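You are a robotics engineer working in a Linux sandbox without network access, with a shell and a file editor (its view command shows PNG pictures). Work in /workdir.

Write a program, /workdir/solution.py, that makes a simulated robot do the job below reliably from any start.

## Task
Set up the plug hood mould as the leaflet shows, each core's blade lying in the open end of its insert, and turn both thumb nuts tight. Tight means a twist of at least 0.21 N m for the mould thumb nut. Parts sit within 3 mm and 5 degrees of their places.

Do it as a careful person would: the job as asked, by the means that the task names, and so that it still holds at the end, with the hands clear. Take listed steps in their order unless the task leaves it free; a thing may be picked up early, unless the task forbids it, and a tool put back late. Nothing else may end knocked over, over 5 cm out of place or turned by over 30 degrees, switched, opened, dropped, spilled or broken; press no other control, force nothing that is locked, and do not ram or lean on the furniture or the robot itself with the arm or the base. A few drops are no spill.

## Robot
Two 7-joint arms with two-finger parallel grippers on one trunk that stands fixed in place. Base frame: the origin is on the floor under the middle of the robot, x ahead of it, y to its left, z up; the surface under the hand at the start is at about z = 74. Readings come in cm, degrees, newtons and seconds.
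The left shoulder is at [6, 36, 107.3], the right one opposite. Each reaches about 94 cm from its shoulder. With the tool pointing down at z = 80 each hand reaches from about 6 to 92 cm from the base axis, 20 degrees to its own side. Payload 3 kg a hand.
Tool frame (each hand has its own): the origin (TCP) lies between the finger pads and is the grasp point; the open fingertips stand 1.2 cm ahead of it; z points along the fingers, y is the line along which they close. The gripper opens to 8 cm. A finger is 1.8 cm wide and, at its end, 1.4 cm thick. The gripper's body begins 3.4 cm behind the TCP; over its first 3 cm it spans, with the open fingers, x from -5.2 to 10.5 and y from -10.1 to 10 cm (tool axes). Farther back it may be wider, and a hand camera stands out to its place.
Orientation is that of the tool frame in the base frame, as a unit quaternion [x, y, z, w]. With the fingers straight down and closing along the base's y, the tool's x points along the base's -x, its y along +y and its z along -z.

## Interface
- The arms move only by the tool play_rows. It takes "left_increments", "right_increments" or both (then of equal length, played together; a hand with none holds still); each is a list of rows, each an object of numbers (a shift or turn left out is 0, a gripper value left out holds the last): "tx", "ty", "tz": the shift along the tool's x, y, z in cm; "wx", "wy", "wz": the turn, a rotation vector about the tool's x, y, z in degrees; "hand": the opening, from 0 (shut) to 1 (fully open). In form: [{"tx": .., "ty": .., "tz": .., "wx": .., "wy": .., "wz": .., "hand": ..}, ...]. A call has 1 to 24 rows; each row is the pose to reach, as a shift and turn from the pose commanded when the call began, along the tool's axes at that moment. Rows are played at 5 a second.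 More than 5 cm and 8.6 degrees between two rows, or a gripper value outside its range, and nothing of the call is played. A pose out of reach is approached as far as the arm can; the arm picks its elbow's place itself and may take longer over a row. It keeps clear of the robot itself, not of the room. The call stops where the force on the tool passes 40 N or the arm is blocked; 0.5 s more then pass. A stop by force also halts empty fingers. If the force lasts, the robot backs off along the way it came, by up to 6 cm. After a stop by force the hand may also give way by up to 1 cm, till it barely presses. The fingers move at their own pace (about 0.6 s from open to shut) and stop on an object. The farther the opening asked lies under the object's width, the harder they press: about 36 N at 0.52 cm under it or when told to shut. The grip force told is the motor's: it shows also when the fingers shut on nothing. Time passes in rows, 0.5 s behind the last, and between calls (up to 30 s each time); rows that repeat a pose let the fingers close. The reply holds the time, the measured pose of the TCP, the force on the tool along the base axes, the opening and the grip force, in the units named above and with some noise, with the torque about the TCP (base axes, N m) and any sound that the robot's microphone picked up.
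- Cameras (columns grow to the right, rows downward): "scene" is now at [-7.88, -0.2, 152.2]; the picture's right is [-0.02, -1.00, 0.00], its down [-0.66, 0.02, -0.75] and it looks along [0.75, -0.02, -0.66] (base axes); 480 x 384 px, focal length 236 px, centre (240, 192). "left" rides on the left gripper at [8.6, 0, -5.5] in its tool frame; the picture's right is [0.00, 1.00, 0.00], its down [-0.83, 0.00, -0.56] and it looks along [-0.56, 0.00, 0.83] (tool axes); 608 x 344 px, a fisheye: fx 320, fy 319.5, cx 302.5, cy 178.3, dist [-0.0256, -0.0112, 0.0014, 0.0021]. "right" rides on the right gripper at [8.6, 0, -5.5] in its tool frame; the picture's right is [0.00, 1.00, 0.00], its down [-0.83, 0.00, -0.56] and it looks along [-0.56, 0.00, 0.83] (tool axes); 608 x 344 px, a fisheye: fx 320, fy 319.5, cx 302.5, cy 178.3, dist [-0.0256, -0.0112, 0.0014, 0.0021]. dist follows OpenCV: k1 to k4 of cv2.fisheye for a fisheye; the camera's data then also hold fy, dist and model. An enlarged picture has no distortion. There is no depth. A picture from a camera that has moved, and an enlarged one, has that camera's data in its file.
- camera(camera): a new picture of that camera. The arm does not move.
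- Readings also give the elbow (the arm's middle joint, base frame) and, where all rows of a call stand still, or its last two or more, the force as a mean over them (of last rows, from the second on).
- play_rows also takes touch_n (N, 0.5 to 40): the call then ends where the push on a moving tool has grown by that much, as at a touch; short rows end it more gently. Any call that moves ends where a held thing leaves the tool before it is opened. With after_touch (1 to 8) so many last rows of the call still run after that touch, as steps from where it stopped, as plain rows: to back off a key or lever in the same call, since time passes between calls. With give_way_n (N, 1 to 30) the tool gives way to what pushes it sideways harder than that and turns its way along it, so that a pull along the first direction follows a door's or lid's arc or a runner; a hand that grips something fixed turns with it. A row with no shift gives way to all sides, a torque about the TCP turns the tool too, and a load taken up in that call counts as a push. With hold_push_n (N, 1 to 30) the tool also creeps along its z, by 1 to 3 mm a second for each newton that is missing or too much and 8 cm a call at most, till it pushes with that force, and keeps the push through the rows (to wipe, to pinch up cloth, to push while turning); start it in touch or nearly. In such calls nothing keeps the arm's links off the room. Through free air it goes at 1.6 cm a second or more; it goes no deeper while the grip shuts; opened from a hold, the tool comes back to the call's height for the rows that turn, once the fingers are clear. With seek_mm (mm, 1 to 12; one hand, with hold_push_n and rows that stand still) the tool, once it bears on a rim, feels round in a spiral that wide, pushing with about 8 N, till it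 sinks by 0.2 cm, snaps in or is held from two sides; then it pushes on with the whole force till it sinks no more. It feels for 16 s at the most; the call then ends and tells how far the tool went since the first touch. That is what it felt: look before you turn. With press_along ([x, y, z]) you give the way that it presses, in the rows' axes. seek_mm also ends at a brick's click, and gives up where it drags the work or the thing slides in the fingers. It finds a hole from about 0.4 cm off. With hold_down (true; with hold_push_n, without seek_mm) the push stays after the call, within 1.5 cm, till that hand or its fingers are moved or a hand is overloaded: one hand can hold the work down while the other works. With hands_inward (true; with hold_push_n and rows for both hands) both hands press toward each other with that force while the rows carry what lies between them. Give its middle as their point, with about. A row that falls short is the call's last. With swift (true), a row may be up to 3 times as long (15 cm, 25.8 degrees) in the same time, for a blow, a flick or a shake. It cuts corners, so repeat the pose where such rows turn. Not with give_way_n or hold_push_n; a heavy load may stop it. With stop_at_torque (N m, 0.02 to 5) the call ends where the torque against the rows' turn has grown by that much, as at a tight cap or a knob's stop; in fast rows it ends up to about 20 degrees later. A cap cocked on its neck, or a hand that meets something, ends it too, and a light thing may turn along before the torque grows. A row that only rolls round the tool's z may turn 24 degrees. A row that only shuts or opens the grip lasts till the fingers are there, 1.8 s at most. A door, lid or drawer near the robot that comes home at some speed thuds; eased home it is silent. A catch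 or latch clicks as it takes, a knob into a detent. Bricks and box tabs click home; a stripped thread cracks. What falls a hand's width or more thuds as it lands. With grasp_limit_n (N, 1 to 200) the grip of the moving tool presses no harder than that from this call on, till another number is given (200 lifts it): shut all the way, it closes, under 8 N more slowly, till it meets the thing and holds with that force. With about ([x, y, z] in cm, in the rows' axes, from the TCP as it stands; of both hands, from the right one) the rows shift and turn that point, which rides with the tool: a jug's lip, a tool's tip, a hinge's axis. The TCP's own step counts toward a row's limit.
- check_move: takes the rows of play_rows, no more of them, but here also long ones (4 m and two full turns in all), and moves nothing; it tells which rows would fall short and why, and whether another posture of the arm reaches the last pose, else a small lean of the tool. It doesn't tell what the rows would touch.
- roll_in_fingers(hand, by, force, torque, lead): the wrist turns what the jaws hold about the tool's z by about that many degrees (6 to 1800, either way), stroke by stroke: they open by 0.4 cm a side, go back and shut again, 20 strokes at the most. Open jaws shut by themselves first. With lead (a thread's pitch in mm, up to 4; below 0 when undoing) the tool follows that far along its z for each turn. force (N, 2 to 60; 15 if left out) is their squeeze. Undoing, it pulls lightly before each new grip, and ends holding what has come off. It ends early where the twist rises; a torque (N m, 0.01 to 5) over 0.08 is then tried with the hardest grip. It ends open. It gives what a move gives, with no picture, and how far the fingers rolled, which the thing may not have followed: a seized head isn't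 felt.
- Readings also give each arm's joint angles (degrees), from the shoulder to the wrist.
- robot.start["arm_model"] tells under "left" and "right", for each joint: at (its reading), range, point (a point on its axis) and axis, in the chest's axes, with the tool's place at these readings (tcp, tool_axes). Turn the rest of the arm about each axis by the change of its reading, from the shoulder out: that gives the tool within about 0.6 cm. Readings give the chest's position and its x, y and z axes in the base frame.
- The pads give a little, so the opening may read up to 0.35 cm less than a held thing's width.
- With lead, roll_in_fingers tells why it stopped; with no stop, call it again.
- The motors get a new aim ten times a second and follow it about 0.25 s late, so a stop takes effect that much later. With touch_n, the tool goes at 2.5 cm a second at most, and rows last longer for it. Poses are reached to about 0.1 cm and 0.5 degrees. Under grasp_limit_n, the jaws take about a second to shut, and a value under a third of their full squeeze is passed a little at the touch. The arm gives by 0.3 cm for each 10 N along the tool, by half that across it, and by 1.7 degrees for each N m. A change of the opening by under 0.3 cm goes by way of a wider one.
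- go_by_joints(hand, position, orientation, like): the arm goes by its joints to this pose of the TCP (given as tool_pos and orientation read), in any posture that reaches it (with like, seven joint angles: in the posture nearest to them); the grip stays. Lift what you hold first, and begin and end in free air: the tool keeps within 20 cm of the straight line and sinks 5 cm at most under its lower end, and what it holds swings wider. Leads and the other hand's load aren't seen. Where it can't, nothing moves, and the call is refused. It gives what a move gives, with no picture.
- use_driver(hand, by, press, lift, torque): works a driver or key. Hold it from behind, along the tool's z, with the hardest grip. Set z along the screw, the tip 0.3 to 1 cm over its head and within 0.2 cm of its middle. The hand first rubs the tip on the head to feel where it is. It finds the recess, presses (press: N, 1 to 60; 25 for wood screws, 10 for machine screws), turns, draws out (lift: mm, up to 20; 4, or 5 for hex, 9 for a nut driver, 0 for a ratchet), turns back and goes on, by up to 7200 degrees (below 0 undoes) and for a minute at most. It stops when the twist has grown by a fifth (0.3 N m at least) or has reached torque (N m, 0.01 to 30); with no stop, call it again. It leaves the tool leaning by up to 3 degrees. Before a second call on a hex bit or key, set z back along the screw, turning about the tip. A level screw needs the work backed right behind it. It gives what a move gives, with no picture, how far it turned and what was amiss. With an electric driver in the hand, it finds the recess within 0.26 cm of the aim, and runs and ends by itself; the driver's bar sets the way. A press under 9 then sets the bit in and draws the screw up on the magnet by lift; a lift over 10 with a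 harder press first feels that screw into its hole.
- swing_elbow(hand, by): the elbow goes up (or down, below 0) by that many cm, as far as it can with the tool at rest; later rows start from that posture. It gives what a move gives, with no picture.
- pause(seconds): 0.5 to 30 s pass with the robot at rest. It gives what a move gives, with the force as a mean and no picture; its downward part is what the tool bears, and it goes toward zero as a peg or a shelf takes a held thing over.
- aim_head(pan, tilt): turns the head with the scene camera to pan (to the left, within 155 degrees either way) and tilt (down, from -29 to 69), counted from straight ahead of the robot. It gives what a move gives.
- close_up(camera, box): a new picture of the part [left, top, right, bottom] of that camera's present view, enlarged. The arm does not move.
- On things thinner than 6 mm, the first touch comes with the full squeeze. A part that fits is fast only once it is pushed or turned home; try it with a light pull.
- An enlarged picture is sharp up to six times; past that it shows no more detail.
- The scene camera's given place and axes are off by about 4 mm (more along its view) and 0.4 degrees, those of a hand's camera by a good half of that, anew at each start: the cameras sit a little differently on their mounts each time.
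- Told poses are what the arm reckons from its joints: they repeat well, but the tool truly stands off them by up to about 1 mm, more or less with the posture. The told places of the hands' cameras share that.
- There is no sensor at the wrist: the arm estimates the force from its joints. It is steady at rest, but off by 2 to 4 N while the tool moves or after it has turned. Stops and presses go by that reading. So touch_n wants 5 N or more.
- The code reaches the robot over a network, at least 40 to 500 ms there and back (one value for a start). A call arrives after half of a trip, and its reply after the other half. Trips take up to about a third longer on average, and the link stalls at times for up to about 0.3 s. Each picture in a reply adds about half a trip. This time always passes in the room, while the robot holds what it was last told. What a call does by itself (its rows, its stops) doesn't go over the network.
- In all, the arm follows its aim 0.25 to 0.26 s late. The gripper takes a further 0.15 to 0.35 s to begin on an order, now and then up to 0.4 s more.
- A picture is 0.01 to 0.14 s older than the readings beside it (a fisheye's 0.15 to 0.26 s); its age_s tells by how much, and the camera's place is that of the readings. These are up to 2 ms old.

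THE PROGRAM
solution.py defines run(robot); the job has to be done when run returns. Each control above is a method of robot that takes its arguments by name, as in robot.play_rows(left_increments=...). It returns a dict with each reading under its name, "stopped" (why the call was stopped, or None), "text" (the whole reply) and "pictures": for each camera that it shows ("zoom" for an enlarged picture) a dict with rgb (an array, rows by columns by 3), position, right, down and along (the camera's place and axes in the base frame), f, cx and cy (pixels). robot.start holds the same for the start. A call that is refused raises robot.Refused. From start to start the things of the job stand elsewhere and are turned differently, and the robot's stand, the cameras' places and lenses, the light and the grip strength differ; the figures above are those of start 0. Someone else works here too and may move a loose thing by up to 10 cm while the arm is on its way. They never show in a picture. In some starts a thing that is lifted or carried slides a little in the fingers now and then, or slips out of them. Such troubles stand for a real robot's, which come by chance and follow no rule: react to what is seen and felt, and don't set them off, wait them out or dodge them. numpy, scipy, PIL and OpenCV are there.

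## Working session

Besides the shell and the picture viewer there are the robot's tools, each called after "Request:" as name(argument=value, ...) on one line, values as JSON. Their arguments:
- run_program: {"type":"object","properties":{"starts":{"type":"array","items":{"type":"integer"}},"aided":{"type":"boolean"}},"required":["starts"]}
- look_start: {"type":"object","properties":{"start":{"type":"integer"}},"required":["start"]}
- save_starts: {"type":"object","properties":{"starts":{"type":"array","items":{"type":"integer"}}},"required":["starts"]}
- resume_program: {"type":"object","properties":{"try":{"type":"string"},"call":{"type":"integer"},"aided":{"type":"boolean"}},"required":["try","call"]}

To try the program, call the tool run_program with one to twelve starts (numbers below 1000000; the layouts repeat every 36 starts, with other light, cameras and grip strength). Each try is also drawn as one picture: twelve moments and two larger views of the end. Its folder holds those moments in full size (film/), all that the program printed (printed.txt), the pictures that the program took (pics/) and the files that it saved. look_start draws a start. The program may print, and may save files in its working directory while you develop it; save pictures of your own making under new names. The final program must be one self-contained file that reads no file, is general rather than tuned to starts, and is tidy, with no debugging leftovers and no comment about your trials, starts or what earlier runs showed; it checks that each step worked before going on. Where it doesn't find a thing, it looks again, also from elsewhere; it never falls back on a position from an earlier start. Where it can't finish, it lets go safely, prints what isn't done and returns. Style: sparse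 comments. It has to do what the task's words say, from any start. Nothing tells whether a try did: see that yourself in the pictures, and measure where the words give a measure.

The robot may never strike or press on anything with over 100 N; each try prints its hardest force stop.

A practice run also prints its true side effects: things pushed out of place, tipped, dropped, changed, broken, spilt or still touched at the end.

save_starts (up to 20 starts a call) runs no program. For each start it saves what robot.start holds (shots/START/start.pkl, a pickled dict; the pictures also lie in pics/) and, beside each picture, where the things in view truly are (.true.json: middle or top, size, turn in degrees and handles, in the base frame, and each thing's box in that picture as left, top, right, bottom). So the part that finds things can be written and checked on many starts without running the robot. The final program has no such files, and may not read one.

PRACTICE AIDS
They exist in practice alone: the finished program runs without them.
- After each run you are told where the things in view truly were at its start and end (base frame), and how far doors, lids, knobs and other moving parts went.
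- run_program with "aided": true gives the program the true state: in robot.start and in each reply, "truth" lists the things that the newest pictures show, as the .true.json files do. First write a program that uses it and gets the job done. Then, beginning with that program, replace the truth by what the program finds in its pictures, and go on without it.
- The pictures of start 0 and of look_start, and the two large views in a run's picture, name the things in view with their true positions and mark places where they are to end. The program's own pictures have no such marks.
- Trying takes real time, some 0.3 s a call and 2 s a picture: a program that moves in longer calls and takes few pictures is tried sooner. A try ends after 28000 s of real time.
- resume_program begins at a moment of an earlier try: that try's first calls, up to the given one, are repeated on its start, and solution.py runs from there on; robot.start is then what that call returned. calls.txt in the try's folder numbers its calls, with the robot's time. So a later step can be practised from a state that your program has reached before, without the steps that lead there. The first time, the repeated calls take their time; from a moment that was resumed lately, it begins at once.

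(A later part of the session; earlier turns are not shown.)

Request:
run_program(starts=[128,114,129,140,136,134,144,145,147,157,169,179], aided=true)

```text
start 128: the program ran to its end; ended at 1036 s after 377 calls; force stops 0; side effects: none; picture: runs/022_start128/film.png
truly, at the start (base frame, cm): brass cavity insert middle [56.0, 17.4, 75.0], turned -84.0 degrees; wide core pin middle [68.3, -25.9, 75.6], turned -114.0 degrees; copper cavity insert middle [67.7, 19.6, 75.0], turned -95.0 degrees; slim core pin middle [52.7, -17.1, 75.6], turned 12.0 degrees; copper cavity insert middle [61.5, 11.1, 75.0], turned -47.0 degrees; slim core pin middle [54.1, 2.0, 75.6], turned 141.0 degrees; brass cavity insert middle [67.5, 13.2, 75.0], turned 71.0 degrees; wide core pin middle [61.9, -30.5, 75.6], turned -103.0 degrees; guide pin middle [55.6, -3.3, 76.1], turned -15.0 degrees; guide pin middle [42.9, 3.6, 76.1], turned -56.0 degrees; mould top plate middle [74.9, -3.5, 74.8], turned -93.0 degrees; sprue bush middle [47.7, -26.5, 75.2], turned 112.0 degrees; mould thumb nut middle [82.0, 3.7, 74.8], turned 64.0 degrees; mould thumb nut middle [81.6, -7.9, 74.8], turned 123.0 degrees; guide rod middle [72.5, -38.9, 84.2], turned -90.0 degrees; press iron middle [80.0, -41.7, 87.8], turned -90.0 degrees
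truly, at the end (base frame, cm): brass cavity insert middle [64.1, -11.2, 76.4], turned -90.0 degrees; wide core pin middle [62.0, -11.3, 77.0], turned -90.0 degrees; copper cavity insert middle [64.0, -7.7, 76.4], turned -90.0 degrees; slim core pin middle [61.9, -4.1, 77.0], turned -90.0 degrees; copper cavity insert middle [64.0, -4.1, 76.4], turned -90.0 degrees; slim core pin middle [61.9, -7.7, 77.0], turned -90.0 degrees; brass cavity insert middle [64.0, -0.5, 76.4], turned -90.0 degrees; wide core pin middle [61.9, -0.5, 77.0], turned -90.0 degrees; guide pin middle [64.0, 2.3, 77.5], turned 76.0 degrees; guide pin middle [64.1, -14.1, 77.5], turned -130.0 degrees; mould top plate middle [64.1, -5.9, 78.2], turned -90.0 degrees; sprue bush middle [64.0, -5.9, 79.2], turned 112.0 degrees; mould thumb nut middle [64.0, 4.9, 79.8], turned 7.0 degrees; mould thumb nut middle [64.1, -16.7, 79.8], turned 72.0 degrees; nylon spacer middle [60.0, -44.5, 78.3], turned -90.0 degrees; nylon spacer middle [60.0, -38.9, 78.3], turned -90.0 degrees
#377 The mould is set up and both thumb nuts are tight.
#377 END calls 377 cpu 58 real 1049

start 114: the program ran to its end; ended at 1117 s after 506 calls; force stops 0; side effects: none; picture: runs/022_start114/film.png
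truly, at the start (base frame, cm): brass cavity insert middle [58.0, 21.3, 75.0], turned -147.0 degrees; wide core pin middle [52.5, -30.9, 75.6], turned -75.0 degrees; copper cavity insert middle [67.1, 17.8, 75.0], turned 23.0 degrees; slim core pin middle [53.4, -25.8, 75.6], turned -80.0 degrees; copper cavity insert middle [47.7, -0.4, 75.0], turned -156.0 degrees; slim core pin middle [39.0, -30.9, 75.6], turned 161.0 degrees; brass cavity insert middle [66.6, 10.8, 75.0], turned 176.0 degrees; wide core pin middle [62.8, -30.2, 75.6], turned 29.0 degrees; guide pin middle [68.7, 5.4, 76.1], turned 8.0 degrees; guide pin middle [61.7, 4.7, 76.1], turned 160.0 degrees; mould top plate middle [73.5, -13.2, 74.8], turned -88.0 degrees; sprue bush middle [74.1, -37.9, 75.4], turned 179.0 degrees; mould thumb nut middle [82.1, -11.4, 74.8], turned 174.0 degrees; mould thumb nut middle [81.4, -0.5, 74.8], turned 127.0 degrees; mould bolster middle [63.0, -11.0, 77.6], turned -90.0 degrees; nylon spacer middle [60.0, -43.9, 78.3], turned -90.0 degrees
truly, at the end (base frame, cm): brass cavity insert middle [64.3, -16.4, 76.4], turned -90.0 degrees; wide core pin middle [62.2, -16.4, 77.0], turned -90.0 degrees; copper cavity insert middle [64.3, -9.2, 76.4], turned -90.0 degrees; slim core pin middle [62.2, -12.8, 77.0], turned -90.0 degrees; copper cavity insert middle [64.3, -12.8, 76.4], turned -90.0 degrees; slim core pin middle [62.2, -9.2, 77.0], turned -89.0 degrees; brass cavity insert middle [64.3, -5.6, 76.4], turned -90.0 degrees; wide core pin middle [62.2, -5.6, 77.0], turned -90.0 degrees; guide pin middle [64.3, -19.2, 77.5], turned -64.0 degrees; guide pin middle [64.3, -2.8, 77.5], turned 128.0 degrees; mould top plate middle [64.4, -11.0, 78.2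], turned -90.0 degrees; sprue bush middle [64.4, -11.0, 79.2], turned -165.0 degrees; mould thumb nut middle [64.3, -21.8, 79.8], turned 115.0 degrees; mould thumb nut middle [64.3, -0.2, 79.8], turned 42.0 degrees; nylon spacer middle [60.0, -49.5, 78.3], turned -90.0 degrees; nylon spacer middle [60.0, -43.9, 78.3], turned -90.0 degrees
#67 brass insert: stopped in row 7 (right hand): the held thing left the tool; the commanded p
#161 wide core: the wide core is not in the fingers
#230 slim core: stopped in row 15 (left hand): the held thing left the tool; the commanded pose
#269 guide pin: stopped in row 5 (right hand): the held thing left the tool; the commanded pose
#506 The mould is set up and both thumb nuts are tight.
#506 END calls 506 cpu 145 real 1186

start 129: the program ran to its end; ended at 1157 s after 438 calls; force stops 0; side effects: none; picture: runs/022_start129/film.png
truly, at the start (base frame, cm): brass cavity insert middle [50.7, 14.6, 75.0], turned -89.0 degrees; wide core pin middle [52.6, 6.5, 75.6], turned -83.0 degrees; copper cavity insert middle [59.6, 15.8, 75.0], turned -89.0 degrees; slim core pin middle [44.4, -28.0, 75.6], turned 140.0 degrees; copper cavity insert middle [44.4, 11.8, 75.0], turned -93.0 degrees; slim core pin middle [45.5, -4.9, 75.6], turned 82.0 degrees; brass cavity insert middle [67.5, 22.2, 75.0], turned 18.0 degrees; wide core pin middle [61.1, -24.5, 75.6], turned -177.0 degrees; guide pin middle [81.6, 25.3, 76.1], turned -136.0 degrees; guide pin middle [70.2, -2.0, 76.1], turned 79.0 degrees; mould top plate middle [75.0, -1.0, 74.8], turned -90.0 degrees; sprue bush middle [82.6, -13.1, 75.2], turned 144.0 degrees; mould thumb nut middle [82.9, -6.1, 74.8], turned 10.0 degrees; mould thumb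 nut middle [67.9, -19.1, 74.8], turned 111.0 degrees; guide rod middle [72.5, -33.9, 84.2], turned -90.0 degrees; press iron middle [80.0, -36.7, 87.8], turned -90.0 degrees
truly, at the end (base frame, cm): brass cavity insert middle [64.3, -6.3, 76.4], turned -90.0 degrees; wide core pin middle [62.1, -6.4, 77.0], turned -90.0 degrees; copper cavity insert middle [64.3, 0.8, 76.4], turned -90.0 degrees; slim core pin middle [62.2, -2.8, 77.0], turned -90.0 degrees; copper cavity insert middle [64.3, -2.7, 76.4], turned -90.0 degrees; slim core pin middle [62.1, 0.8, 77.0], turned -90.0 degrees; brass cavity insert middle [64.3, 4.4, 76.4], turned -90.0 degrees; wide core pin middle [62.1, 4.4, 77.0], turned -90.0 degrees; guide pin middle [64.3, -9.2, 77.5], turned -46.0 degrees; guide pin middle [64.3, 7.2, 77.5], turned 169.0 degrees; mould top plate middle [64.4, -1.0, 78.2], turned -90.0 degrees; sprue bush middle [64.3, -1.0, 79.2], turned 144.0 degrees; mould thumb nut middle [64.3, 9.8, 79.8], turned 2.0 degrees; mould thumb nut middle [64.3, -11.8, 79.8], turned 69.0 degrees; nylon spacer middle [60.0, -39.5, 78.3], turned -90.0 degrees; nylon spacer middle [60.0, -33.9, 78.3], turned -90.0 degrees
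#72 copper insert: the copper insert is not in the fingers
#92 copper insert: stopped in row 9 (left hand): the held thing left the tool; the commanded p
#176 slim core: the slim core is not in the fingers
#235 guide pin: no guide pin is in sight
#438 The mould is set up and both thumb nuts are tight.
#438 END calls 438 cpu 128 real 1175

start 140: the program ran to its end; ended at 818 s after 373 calls; force stops 0; side effects: none; picture: runs/022_start140/film.png
truly, at the start (base frame, cm): brass cavity insert middle [58.2, 25.3, 75.0], turned -125.0 degrees; wide core pin middle [59.2, -20.1, 75.6], turned -44.0 degrees; copper cavity insert middle [67.5, 25.5, 75.0], turned -104.0 degrees; slim core pin middle [48.0, -13.3, 75.6], turned 170.0 degrees; copper cavity insert middle [51.7, 5.7, 75.0], turned -118.0 degrees; slim core pin middle [54.3, -13.7, 75.6], turned 60.0 degrees; brass cavity insert middle [67.1, 15.9, 75.0], turned -70.0 degrees; wide core pin middle [43.1, -4.5, 75.6], turned 94.0 degrees; guide pin middle [81.8, 26.3, 76.1], turned -98.0 degrees; guide pin middle [70.1, 8.7, 76.1], turned 67.0 degrees; mould top plate middle [75.0, -1.0, 74.8], turned -90.0 degrees; sprue bush middle [83.5, -5.9, 75.2], turned -85.0 degrees; mould thumb nut middle [81.6, -0.4, 74.8], turned -104.0 degrees; mould thumb nut middle [53.9, -4.3, 74.8], turned -116.0 degrees; guide rod middle [72.5, -33.9, 84.2], turned -90.0 degrees; press iron middle [80.0, -36.7, 87.8], turned -90.0 degrees
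truly, at the end (base frame, cm): brass cavity insert middle [64.3, -6.4, 76.4], turned -90.0 degrees; wide core pin middle [62.2, -6.4, 77.0], turned -90.0 degrees; copper cavity insert middle [64.3, -2.8, 76.4], turned -90.0 degrees; slim core pin middle [62.2, -2.8, 77.0], turned -90.0 degrees; copper cavity insert middle [64.3, 0.8, 76.4], turned -90.0 degrees; slim core pin middle [62.2, 0.8, 77.0], turned -90.0 degrees; brass cavity insert middle [64.3, 4.4, 76.4], turned -90.0 degrees; wide core pin middle [62.2, 4.4, 77.0], turned -90.0 degrees; guide pin middle [64.3, -9.2, 77.5], turned -35.0 degrees; guide pin middle [64.3, 7.2, 77.5], turned 142.0 degrees; mould top plate middle [64.2, -1.0, 78.2], turned -90.0 degrees; sprue bush middle [64.2, -1.0, 79.2], turned -87.0 degrees; mould thumb nut middle [64.3, 9.8, 79.8], turned -117.0 degrees; mould thumb nut middle [64.3, -11.8, 79.8], turned -99.0 degrees; nylon spacer middle [60.0, -39.5, 78.3], turned -90.0 degrees; nylon spacer middle [60.0, -33.9, 78.3], turned -90.0 degrees
#38 brass insert: stopped in row 20 (left hand): the held thing left the tool; the commanded p
#373 The mould is set up and both thumb nuts are tight.
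#373 END calls 373 cpu 81 real 933

start 136: the program ran to its end; ended at 1221 s after 500 calls; force stops 0; side effects: none; picture: runs/022_start136/film.png
truly, at the start (base frame, cm): brass cavity insert middle [62.2, 35.7, 75.0], turned -60.0 degrees; wide core pin middle [51.4, 1.8, 75.6], turned 5.0 degrees; copper cavity insert middle [68.8, 36.1, 75.0], turned -82.0 degrees; slim core pin middle [74.7, -11.9, 75.6], turned -132.0 degrees; copper cavity insert middle [58.2, 26.5, 75.0], turned -97.0 degrees; slim core pin middle [57.0, -10.9, 75.6], turned 18.0 degrees; brass cavity insert middle [73.0, 29.9, 75.0], turned -115.0 degrees; wide core pin middle [60.8, 10.1, 75.6], turned -4.0 degrees; guide pin middle [45.7, 32.3, 76.1], turned 18.0 degrees; guide pin middle [80.0, 37.4, 76.1], turned 159.0 degrees; mould top plate middle [77.9, 10.7, 74.8], turned -89.0 degrees; sprue bush middle [86.5, -1.9, 75.2], turned -167.0 degrees; mould thumb nut middle [85.0, 12.5, 74.8], turned 164.0 degrees; mould thumb nut middle [88.0, 3.9, 74.8], turned -79.0 degrees; nylon spacer middle [65.0, -23.9, 78.3], turned -90.0 degrees; return spring middle [71.0, -23.9, 79.0], turned -90.0 degrees
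truly, at the end (base frame, cm): brass cavity insert middle [69.3, 14.4, 76.4], turned -90.0 degrees; wide core pin middle [67.2, 3.6, 77.0], turned -90.0 degrees; copper cavity insert middle [69.2, 7.2, 76.4], turned -90.0 degrees; slim core pin middle [67.1, 10.8, 77.0], turned -90.0 degrees; copper cavity insert middle [69.3, 10.8, 76.4], turned -90.0 degrees; slim core pin middle [67.1, 7.2, 77.0], turned -90.0 degrees; brass cavity insert middle [69.3, 3.7, 76.4], turned -90.0 degrees; wide core pin middle [67.2, 14.5, 77.0], turned -90.0 degrees; guide pin middle [69.2, 0.8, 77.5], turned -79.0 degrees; guide pin middle [69.3, 17.2, 77.5], turned -126.0 degrees; mould top plate middle [69.2, 8.9, 78.2], turned -90.0 degrees; sprue bush middle [69.2, 8.9, 79.2], turned -168.0 degrees; mould thumb nut middle [69.2, -1.8, 79.8], turned 105.0 degrees; mould thumb nut middle [69.2, 19.8, 79.8], turned 1.0 degrees; new press base middle [67.0, -49.5, 85.5], turned -90.0 degrees; pegged anvil middle [61.0, -66.7, 75.9], turned -86.0 degrees
#68 copper insert: stopped in row 4 (left hand): the held thing left the tool; the commanded p
#87 copper insert: stopped in row 1 (left hand): the held thing left the tool; the commanded p
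#288 guide pin: no guide pin is within reach
#500 The mould is set up and both thumb nuts are tight.
#500 END calls 500 cpu 108 real 1175

start 134: the program ran to its end; ended at 766 s after 358 calls; force stops 0; side effects: none; picture: runs/022_start134/film.png
truly, at the start (base frame, cm): brass cavity insert middle [45.9, 17.2, 75.0], turned -75.0 degrees; wide core pin middle [83.0, -6.6, 75.6], turned 5.0 degrees; copper cavity insert middle [67.5, 24.9, 75.0], turned -132.0 degrees; slim core pin middle [48.7, 0.1, 75.6], turned -121.0 degrees; copper cavity insert middle [59.0, 17.5, 75.0], turned 146.0 degrees; slim core pin middle [44.0, -17.1, 75.6], turned 50.0 degrees; brass cavity insert middle [64.5, 16.5, 75.0], turned -171.0 degrees; wide core pin middle [66.2, -23.1, 75.6], turned -113.0 degrees; guide pin middle [53.3, 14.7, 76.1], turned -18.0 degrees; guide pin middle [84.7, 3.6, 76.1], turned 10.0 degrees; mould top plate middle [75.1, -1.2, 74.8], turned -93.0 degrees; sprue bush middle [53.8, -19.3, 75.2], turned 95.0 degrees; mould thumb nut middle [74.9, 31.3, 74.8], turned 132.0 degrees; mould thumb nut middle [82.1, 8.3, 74.8], turned -2.0 degrees; guide rod middle [72.5, -33.9, 84.2], turned -90.0 degrees; nylon spacer middle [60.0, -33.9, 78.3], turned -90.0 degrees
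truly, at the end (base frame, cm): brass cavity insert middle [64.3, -6.4, 76.4], turned -91.0 degrees; wide core pin middle [62.2, 4.4, 77.0], turned -90.0 degrees; copper cavity insert middle [64.2, -2.8, 76.4], turned -90.0 degrees; slim core pin middle [62.2, -2.8, 77.0], turned -90.0 degrees; copper cavity insert middle [64.3, 0.8, 76.4], turned -90.0 degrees; slim core pin middle [62.1, 0.8, 77.0], turned -90.0 degrees; brass cavity insert middle [64.3, 4.4, 76.4], turned -90.0 degrees; wide core pin middle [62.2, -6.4, 77.0], turned -90.0 degrees; guide pin middle [64.3, -9.2, 77.5], turned -93.0 degrees; guide pin middle [64.3, 7.2, 77.5], turned 100.0 degrees; mould top plate middle [64.2, -1.0, 78.2], turned -90.0 degrees; sprue bush middle [64.2, -1.0, 79.2], turned 95.0 degrees; mould thumb nut middle [64.3, -11.8, 79.8], turned 105.0 degrees; mould thumb nut middle [64.3, 9.8, 79.8], turned 17.0 degrees; nylon spacer middle [60.0, -39.5, 78.3], turned -90.0 degrees; nylon spacer middle [60.0, -33.9, 78.3], turned -90.0 degrees
#358 The mould is set up and both thumb nuts are tight.
#358 END calls 358 cpu 53 real 827

start 144: the program ran to its end; ended at 879 s after 341 calls; force stops 1, the hardest at 40 N; side effects: none; picture: runs/022_start144/film.png
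truly, at the start (base frame, cm): brass cavity insert middle [52.1, 13.1, 75.0], turned 157.0 degrees; wide core pin middle [58.8, -2.1, 75.6], turned 3.0 degrees; copper cavity insert middle [57.6, 7.9, 75.0], turned -95.0 degrees; slim core pin middle [54.9, -3.3, 75.6], turned 177.0 degrees; copper cavity insert middle [50.4, 5.0, 75.0], turned -80.0 degrees; slim core pin middle [55.2, -19.5, 75.6], turned -109.0 degrees; brass cavity insert middle [68.3, 19.2, 75.0], turned -88.0 degrees; wide core pin middle [86.9, -12.5, 75.6], turned -20.0 degrees; guide pin middle [93.6, 23.3, 76.1], turned -84.0 degrees; mould top plate middle [77.5, -3.6, 74.8], turned -88.0 degrees; sprue bush middle [54.7, -9.6, 75.2], turned -174.0 degrees; mould thumb nut middle [85.0, 31.1, 74.8], turned -171.0 degrees; mould thumb nut middle [62.3, -20.6, 74.8], turned -65.0 degrees; nylon spacer middle [65.0, -33.9, 78.3], turned -90.0 degrees; mould bolster middle [68.0, -1.0, 77.6], turned -90.0 degrees; return spring middle [71.0, -33.9, 79.0], turned -90.0 degrees
truly, at the end (base frame, cm): brass cavity insert middle [69.3, -6.4, 76.4], turned -90.0 degrees; wide core pin middle [67.2, -6.4, 77.0], turned -90.0 degrees; copper cavity insert middle [69.3, 0.8, 76.4], turned -90.0 degrees; slim core pin middle [67.2, 0.8, 77.0], turned -90.0 degrees; copper cavity insert middle [69.3, -2.8, 76.4], turned -90.0 degrees; slim core pin middle [67.2, -2.8, 77.0], turned -90.0 degrees; brass cavity insert middle [69.3, 4.4, 76.4], turned -90.0 degrees; wide core pin middle [67.2, 4.4, 77.0], turned -90.0 degrees; guide pin middle [69.3, 7.2, 77.5], turned 21.0 degrees; mould top plate middle [69.3, -1.1, 78.2], turned -90.0 degrees; sprue bush middle [69.2, -1.1, 79.2], turned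 -174.0 degrees; mould thumb nut middle [69.2, 9.8, 79.8], turned -150.0 degrees; mould thumb nut middle [69.3, -11.8, 79.8], turned -88.0 degrees; nylon spacer middle [65.0, -39.5, 78.3], turned -90.0 degrees; nylon spacer middle [65.0, -33.9, 78.3], turned -90.0 degrees; new press base middle [67.0, -59.5, 85.5], turned -90.0 degrees
#341 The mould is set up and both thumb nuts are tight.
#341 END calls 341 cpu 50 real 874

start 145: the program ran to its end; ended at 902 s after 422 calls; force stops 1, the hardest at 40 N; side effects: none; picture: runs/022_start145/film.png
truly, at the start (base frame, cm): brass cavity insert middle [58.0, 25.6, 75.0], turned -99.0 degrees; wide core pin middle [83.2, -26.6, 75.6], turned 70.0 degrees; copper cavity insert middle [65.5, 21.8, 75.0], turned -88.0 degrees; slim core pin middle [47.0, -14.9, 75.6], turned 169.0 degrees; copper cavity insert middle [54.7, 14.6, 75.0], turned -94.0 degrees; slim core pin middle [49.9, 3.4, 75.6], turned 19.0 degrees; brass cavity insert middle [67.1, 16.8, 75.0], turned -72.0 degrees; wide core pin middle [83.4, -14.0, 75.6], turned 25.0 degrees; guide pin middle [50.3, -2.5, 76.1], turned 77.0 degrees; guide pin middle [70.6, 3.0, 76.1], turned -107.0 degrees; mould top plate middle [76.3, -1.5, 74.8], turned -91.0 degrees; sprue bush middle [66.3, -18.9, 75.2], turned 163.0 degrees; mould thumb nut middle [84.2, 9.4, 74.8], turned -110.0 degrees; mould thumb nut middle [84.2, -0.3, 74.8], turned -165.0 degrees; guide rod middle [72.5, -33.9, 84.2], turned -90.0 degrees; press iron middle [80.0, -36.7, 87.8], turned -90.0 degrees
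truly, at the end (base frame, cm): brass cavity insert middle [64.2, -6.3, 76.4], turned -90.0 degrees; wide core pin middle [62.1, 4.4, 77.0], turned -90.0 degrees; copper cavity insert middle [64.2, -2.7, 76.4], turned -90.0 degrees; slim core pin middle [62.1, 0.8, 77.0], turned -90.0 degrees; copper cavity insert middle [64.2, 0.9, 76.4], turned -90.0 degrees; slim core pin middle [62.1, -2.8, 77.0], turned -90.0 degrees; brass cavity insert middle [64.2, 4.5, 76.4], turned -90.0 degrees; wide core pin middle [62.1, -6.4, 77.0], turned -90.0 degrees; guide pin middle [64.2, -9.2, 77.5], turned -9.0 degrees; guide pin middle [64.2, 7.2, 77.5], turned -15.0 degrees; mould top plate middle [64.3, -1.0, 78.2], turned -90.0 degrees; sprue bush middle [64.3, -1.1, 79.2], turned 163.0 degrees; mould thumb nut middle [64.3, -11.8, 79.8], turned -168.0 degrees; mould thumb nut middle [64.1, 9.8, 79.8], turned -98.0 degrees; nylon spacer middle [60.0, -39.5, 78.3], turned -90.0 degrees; nylon spacer middle [60.0, -33.9, 78.3], turned -90.0 degrees
#198 guide pin: the guide pin is not where it was seen
#422 The mould is set up and both thumb nuts are tight.
#422 END calls 422 cpu 83 real 970

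start 147: the program ran to its end; ended at 920 s after 421 calls; force stops 0; side effects: none; picture: runs/022_start147/film.png
truly, at the start (base frame, cm): brass cavity insert middle [61.3, 22.0, 75.0], turned -53.0 degrees; wide core pin middle [55.6, 7.1, 75.6], turned -129.0 degrees; copper cavity insert middle [74.9, 26.0, 75.0], turned -94.0 degrees; slim core pin middle [52.4, -0.9, 75.6], turned -12.0 degrees; copper cavity insert middle [57.8, 16.4, 75.0], turned -80.0 degrees; slim core pin middle [57.8, -10.9, 75.6], turned -42.0 degrees; brass cavity insert middle [71.0, 19.1, 75.0], turned 83.0 degrees; wide core pin middle [47.4, -8.1, 75.6], turned 108.0 degrees; guide pin middle [75.3, 14.6, 76.1], turned -51.0 degrees; guide pin middle [75.4, 5.4, 76.1], turned -9.0 degrees; mould top plate middle [81.1, 0.3, 74.8], turned -94.0 degrees; sprue bush middle [70.4, -21.9, 75.2], turned -101.0 degrees; mould thumb nut middle [89.0, 11.1, 74.8], turned -106.0 degrees; mould thumb nut middle [76.3, -23.3, 74.8], turned -134.0 degrees; mould bolster middle [68.0, -1.0, 77.6], turned -90.0 degrees; nylon spacer middle [65.0, -33.9, 78.3], turned -90.0 degrees
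truly, at the end (base frame, cm): brass cavity insert middle [69.3, -6.4, 76.4], turned -90.0 degrees; wide core pin middle [67.1, -6.4, 77.0], turned -90.0 degrees; copper cavity insert middle [69.3, -2.8, 76.4], turned -90.0 degrees; slim core pin middle [67.1, 0.8, 77.0], turned -90.0 degrees; copper cavity insert middle [69.3, 0.8, 76.4], turned -90.0 degrees; slim core pin middle [67.1, -2.8, 77.0], turned -90.0 degrees; brass cavity insert middle [69.2, 4.4, 76.4], turned -89.0 degrees; wide core pin middle [67.1, 4.4, 77.0], turned -90.0 degrees; guide pin middle [69.2, 7.2, 77.5], turned -80.0 degrees; guide pin middle [69.2, -9.2, 77.5], turned 81.0 degrees; mould top plate middle [69.3, -0.9, 78.2], turned -90.0 degrees; sprue bush middle [69.3, -1.0, 79.2], turned -103.0 degrees; mould thumb nut middle [69.2, 9.8, 79.8], turned 136.0 degrees; mould thumb nut middle [69.3, -11.8, 79.8], turned -164.0 degrees; nylon spacer middle [65.0, -39.5, 78.3], turned -90.0 degrees; nylon spacer middle [65.0, -33.9, 78.3], turned -90.0 degrees
#223 top plate: stopped in row 7 (right hand): the held thing left the tool; the commanded pose
#255 top plate: stopped in row 5 (right hand): the held thing left the tool; the commanded pose
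#421 The mould is set up and both thumb nuts are tight.
#421 END calls 421 cpu 114 real 1056

start 157: the program ran to its end; ended at 1404 s after 562 calls; force stops 0; side effects: none; picture: runs/022_start157/film.png
truly, at the start (base frame, cm): brass cavity insert middle [66.4, 12.1, 75.0], turned -76.0 degrees; wide core pin middle [80.0, -19.2, 75.6], turned -174.0 degrees; copper cavity insert middle [66.4, 16.6, 75.0], turned -94.0 degrees; slim core pin middle [47.4, -7.9, 75.6], turned 88.0 degrees; copper cavity insert middle [50.0, 2.2, 75.0], turned -105.0 degrees; slim core pin middle [63.3, -35.6, 75.6], turned -68.0 degrees; brass cavity insert middle [59.3, 5.5, 75.0], turned -88.0 degrees; wide core pin middle [88.3, -37.0, 75.6], turned 59.0 degrees; guide pin middle [50.0, -11.5, 76.1], turned 115.0 degrees; guide pin middle [81.3, -5.9, 76.1], turned -11.0 degrees; mould top plate middle [74.0, -11.2, 74.8], turned -91.0 degrees; sprue bush middle [51.2, -24.6, 75.2], turned -178.0 degrees; mould thumb nut middle [83.6, 21.5, 74.8], turned 51.0 degrees; mould thumb nut middle [80.9, 0.4, 74.8], turned -148.0 degrees; mould bolster middle [63.0, -11.0, 77.6], turned -90.0 degrees; guide rod middle [72.5, -43.9, 84.2], turned -90.0 degrees
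truly, at the end (base frame, cm): brass cavity insert middle [64.3, -5.6, 76.4], turned -90.0 degrees; wide core pin middle [62.2, -16.4, 77.0], turned -90.0 degrees; copper cavity insert middle [64.3, -9.2, 76.4], turned -90.0 degrees; slim core pin middle [62.1, -9.2, 77.0], turned -90.0 degrees; copper cavity insert middle [64.3, -12.8, 76.4], turned -90.0 degrees; slim core pin middle [62.2, -12.8, 77.0], turned -90.0 degrees; brass cavity insert middle [64.3, -16.4, 76.4], turned -90.0 degrees; wide core pin middle [62.1, -5.6, 77.0], turned -90.0 degrees; guide pin middle [64.3, -19.2, 77.5], turned 51.0 degrees; guide pin middle [64.3, -2.8, 77.5], turned 64.0 degrees; mould top plate middle [64.3, -11.0, 78.2], turned -90.0 degrees; sprue bush middle [64.2, -11.1, 79.2], turned -179.0 degrees; mould thumb nut middle [64.3, -21.8, 79.8], turned -21.0 degrees; mould thumb nut middle [64.2, -0.2, 79.8], turned 129.0 degrees; nylon spacer middle [60.0, -49.5, 78.3], turned -90.0 degrees; nylon spacer middle [60.0, -43.9, 78.3], turned -90.0 degrees
#75 copper insert: the arm fell short
#98 copper insert: stopped in row 5 (right hand): the held thing left the tool; the commanded 
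#118 copper insert: the arm fell short
#244 wide core: the wide core is not where it was seen
#330 guide pin: stopped in row 5 (right hand): the held thing left the tool; the commanded pose
#412 thumb nut: the thumb nut is not in the fingers
#562 The mould is set up and both thumb nuts are tight.
#562 END calls 562 cpu 227 real 1419

start 169: the program ran to its end; ended at 917 s after 435 calls; force stops 0; side effects: none; picture: runs/022_start169/film.png
truly, at the start (base frame, cm): brass cavity insert middle [54.2, 10.5, 75.0], turned -165.0 degrees; wide core pin middle [59.7, -21.2, 75.6], turned -9.0 degrees; copper cavity insert middle [62.6, 26.3, 75.0], turned -99.0 degrees; slim core pin middle [50.4, -13.2, 75.6], turned 97.0 degrees; copper cavity insert middle [47.9, 3.8, 75.0], turned -105.0 degrees; slim core pin middle [49.2, -32.1, 75.6], turned -146.0 degrees; brass cavity insert middle [63.5, 17.8, 75.0], turned 39.0 degrees; wide core pin middle [42.9, -16.7, 75.6], turned -18.0 degrees; guide pin middle [72.6, 17.3, 76.1], turned -179.0 degrees; guide pin middle [66.8, 19.5, 74.6], turned 112.0 degrees; mould top plate middle [74.5, -2.6, 74.8], turned -96.0 degrees; sprue bush middle [69.1, -20.9, 75.2], turned -79.0 degrees; mould thumb nut middle [83.1, 5.2, 74.8], turned -176.0 degrees; mould thumb nut middle [86.7, -27.2, 74.8], turned 32.0 degrees; nylon spacer middle [60.0, -33.9, 78.3], turned -90.0 degrees; return spring middle [66.0, -33.9, 79.0], turned -90.0 degrees
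truly, at the end (base frame, cm): brass cavity insert middle [64.3, -6.4, 76.4], turned -90.0 degrees; wide core pin middle [62.2, 4.4, 77.0], turned -90.0 degrees; copper cavity insert middle [64.3, -2.8, 76.4], turned -90.0 degrees; slim core pin middle [62.2, -2.8, 77.0], turned -90.0 degrees; copper cavity insert middle [64.3, 0.8, 76.4], turned -90.0 degrees; slim core pin middle [62.2, 0.8, 77.0], turned -90.0 degrees; brass cavity insert middle [64.3, 4.4, 76.4], turned -90.0 degrees; wide core pin middle [62.2, -6.4, 77.0], turned -90.0 degrees; guide pin middle [64.3, -9.2, 77.5], turned -89.0 degrees; guide pin middle [45.1, 3.1, 74.6], turned 112.0 degrees; mould top plate middle [74.5, -2.6, 74.8], turned -96.0 degrees; sprue bush middle [69.1, -20.9, 75.2], turned -79.0 degrees; mould thumb nut middle [83.1, 5.2, 74.8], turned -176.0 degrees; mould thumb nut middle [86.7, -27.2, 74.8], turned 32.0 degrees; nylon spacer middle [60.0, -39.5, 78.3], turned -90.0 degrees; nylon spacer middle [60.0, -33.9, 78.3], turned -90.0 degrees
#34 brass insert: the brass insert is not where it was seen
#155 slim core: stopped in row 5 (right hand): the held thing left the tool; the commanded pose
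#213 guide pin: no guide pin is within reach
#225 guide pin: the guide pin is not where it was seen
#234 guide pin: no guide pin is within reach
#273 guide pin: a pose is out of reach
#281 guide pin: a pose is out of reach
#289 guide pin: a pose is out of reach
#297 guide pin: a pose is out of reach
#305 guide pin: a pose is out of reach
#313 guide pin: a pose is out of reach
#321 guide pin: a pose is out of reach
#329 guide pin: a pose is out of reach
#337 guide pin: a pose is out of reach
#345 guide pin: a pose is out of reach
#353 guide pin: a pose is out of reach
#361 guide pin: a pose is out of reach
#369 guide pin: a pose is out of reach
#377 guide pin: a pose is out of reach
#385 guide pin: a pose is out of reach
#393 guide pin: a pose is out of reach
#401 guide pin: a pose is out of reach
#409 guide pin: a pose is out of reach
#417 guide pin: a pose is out of reach
#425 guide pin: a pose is out of reach
#433 guide pin: a pose is out of reach
#435 Not done: guide pin, top plate, sprue bush, thumb nut, thumb nut
#435 END calls 435 cpu 307 real 1092

start 179: the program ran to its end; ended at 2451 s after 1044 calls; force stops 0; side effects: none; picture: runs/022_start179/film.png
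truly, at the start (base frame, cm): brass cavity insert middle [49.7, 4.8, 75.0], turned -80.0 degrees; wide core pin middle [59.9, -8.6, 75.6], turned 29.0 degrees; copper cavity insert middle [69.9, 15.9, 75.0], turned -117.0 degrees; slim core pin middle [59.8, -26.5, 75.6], turned 102.0 degrees; copper cavity insert middle [51.9, -2.6, 75.0], turned -79.0 degrees; slim core pin middle [69.8, -23.1, 75.6], turned 70.0 degrees; brass cavity insert middle [72.5, 10.3, 75.0], turned -94.0 degrees; wide core pin middle [93.5, -33.5, 75.6], turned 95.0 degrees; guide pin middle [54.4, -10.3, 76.1], turned 180.0 degrees; guide pin middle [60.0, 17.4, 76.1], turned -102.0 degrees; mould top plate middle [83.2, -4.5, 74.8], turned 95.0 degrees; sprue bush middle [84.0, -33.4, 75.2], turned -4.0 degrees; mould thumb nut middle [80.4, 25.6, 74.8], turned -77.0 degrees; mould thumb nut middle [58.7, 4.4, 74.8], turned -96.0 degrees; nylon spacer middle [65.0, -38.9, 78.3], turned -90.0 degrees; return spring middle [71.0, -38.9, 79.0], turned -90.0 degrees
truly, at the end (base frame, cm): brass cavity insert middle [69.3, -11.4, 76.4], turned -90.0 degrees; wide core pin middle [67.2, -11.4, 77.0], turned -90.0 degrees; copper cavity insert middle [69.3, -4.2, 76.4], turned -89.0 degrees; slim core pin middle [67.2, -4.2, 77.0], turned -90.0 degrees; copper cavity insert middle [69.3, -7.8, 76.4], turned -89.0 degrees; slim core pin middle [67.2, -7.8, 77.0], turned -90.0 degrees; brass cavity insert middle [69.3, -0.5, 76.4], turned -90.0 degrees; wide core pin middle [67.2, -0.6, 77.0], turned -90.0 degrees; guide pin middle [57.5, -18.1, 74.6], turned 61.0 degrees; guide pin middle [69.3, -14.1, 77.5], turned -178.0 degrees; mould top plate middle [83.2, -4.5, 74.8], turned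 95.0 degrees; sprue bush middle [84.0, -33.4, 75.2], turned -4.0 degrees; mould thumb nut middle [80.4, 25.6, 74.8], turned -77.0 degrees; mould thumb nut middle [58.7, 4.4, 74.8], turned -96.0 degrees; nylon spacer middle [65.0, -44.5, 78.3], turned -90.0 degrees; nylon spacer middle [65.0, -38.9, 78.3], turned -90.0 degrees
#42 brass insert: stopped in row 7 (right hand): the held thing left the tool; the commanded p
#212 guide pin: stopped in row 20 (right hand): the held thing left the tool; the commanded pos
#241 guide pin: the guide pin is not where it was seen
#292 guide pin: no guide pin is in sight
#304 guide pin: the guide pin is not where it was seen
#349 guide pin: the guide pin is not where it was seen
#400 guide pin: no guide pin is within reach
#440 guide pin: no guide pin is within reach
#482 guide pin: the guide pin is not where it was seen
#532 guide pin: no guide pin is within reach
#544 guide pin: the guide pin is not where it was seen
#593 guide pin: no guide pin is in sight
#605 guide pin: the guide pin is not where it was seen
#636 guide pin: the guide pin is not where it was seen
#649 guide pin: the guide pin is not where it was seen
#699 guide pin: no guide pin is in sight
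#711 guide pin: the guide pin is not where it was seen
#752 guide pin: no guide pin is within reach
#779 guide pin: no guide pin is within reach
#830 guide pin: the guide pin is not where it was seen
#874 guide pin: the guide pin is not where it was seen
#923 guide pin: no guide pin is within reach
#972 guide pin: no guide pin is in sight
#987 guide pin: the guide pin is not where it was seen
#1001 guide pin: the guide pin is not where it was seen
#1041 guide pin: no guide pin is within reach
#1044 Not done: guide pin, top plate, sprue bush, thumb nut, thumb nut
#1044 END calls 1044 cpu 591 real 2352
```

```bash
cd /workdir && ls && wc -l src/*.py
```

```text
pics
runs
shots
solution.py
src
start0
tmp
tools
    90 src/a_head.py
   225 src/b_shape.py
   252 src/c_vision.py
   147 src/d_find.py
   217 src/e_arm.py
   356 src/f_plan.py
   262 src/g_job.py
   267 src/h_run.py
   162 src/z_dev.py
  1978 total
```

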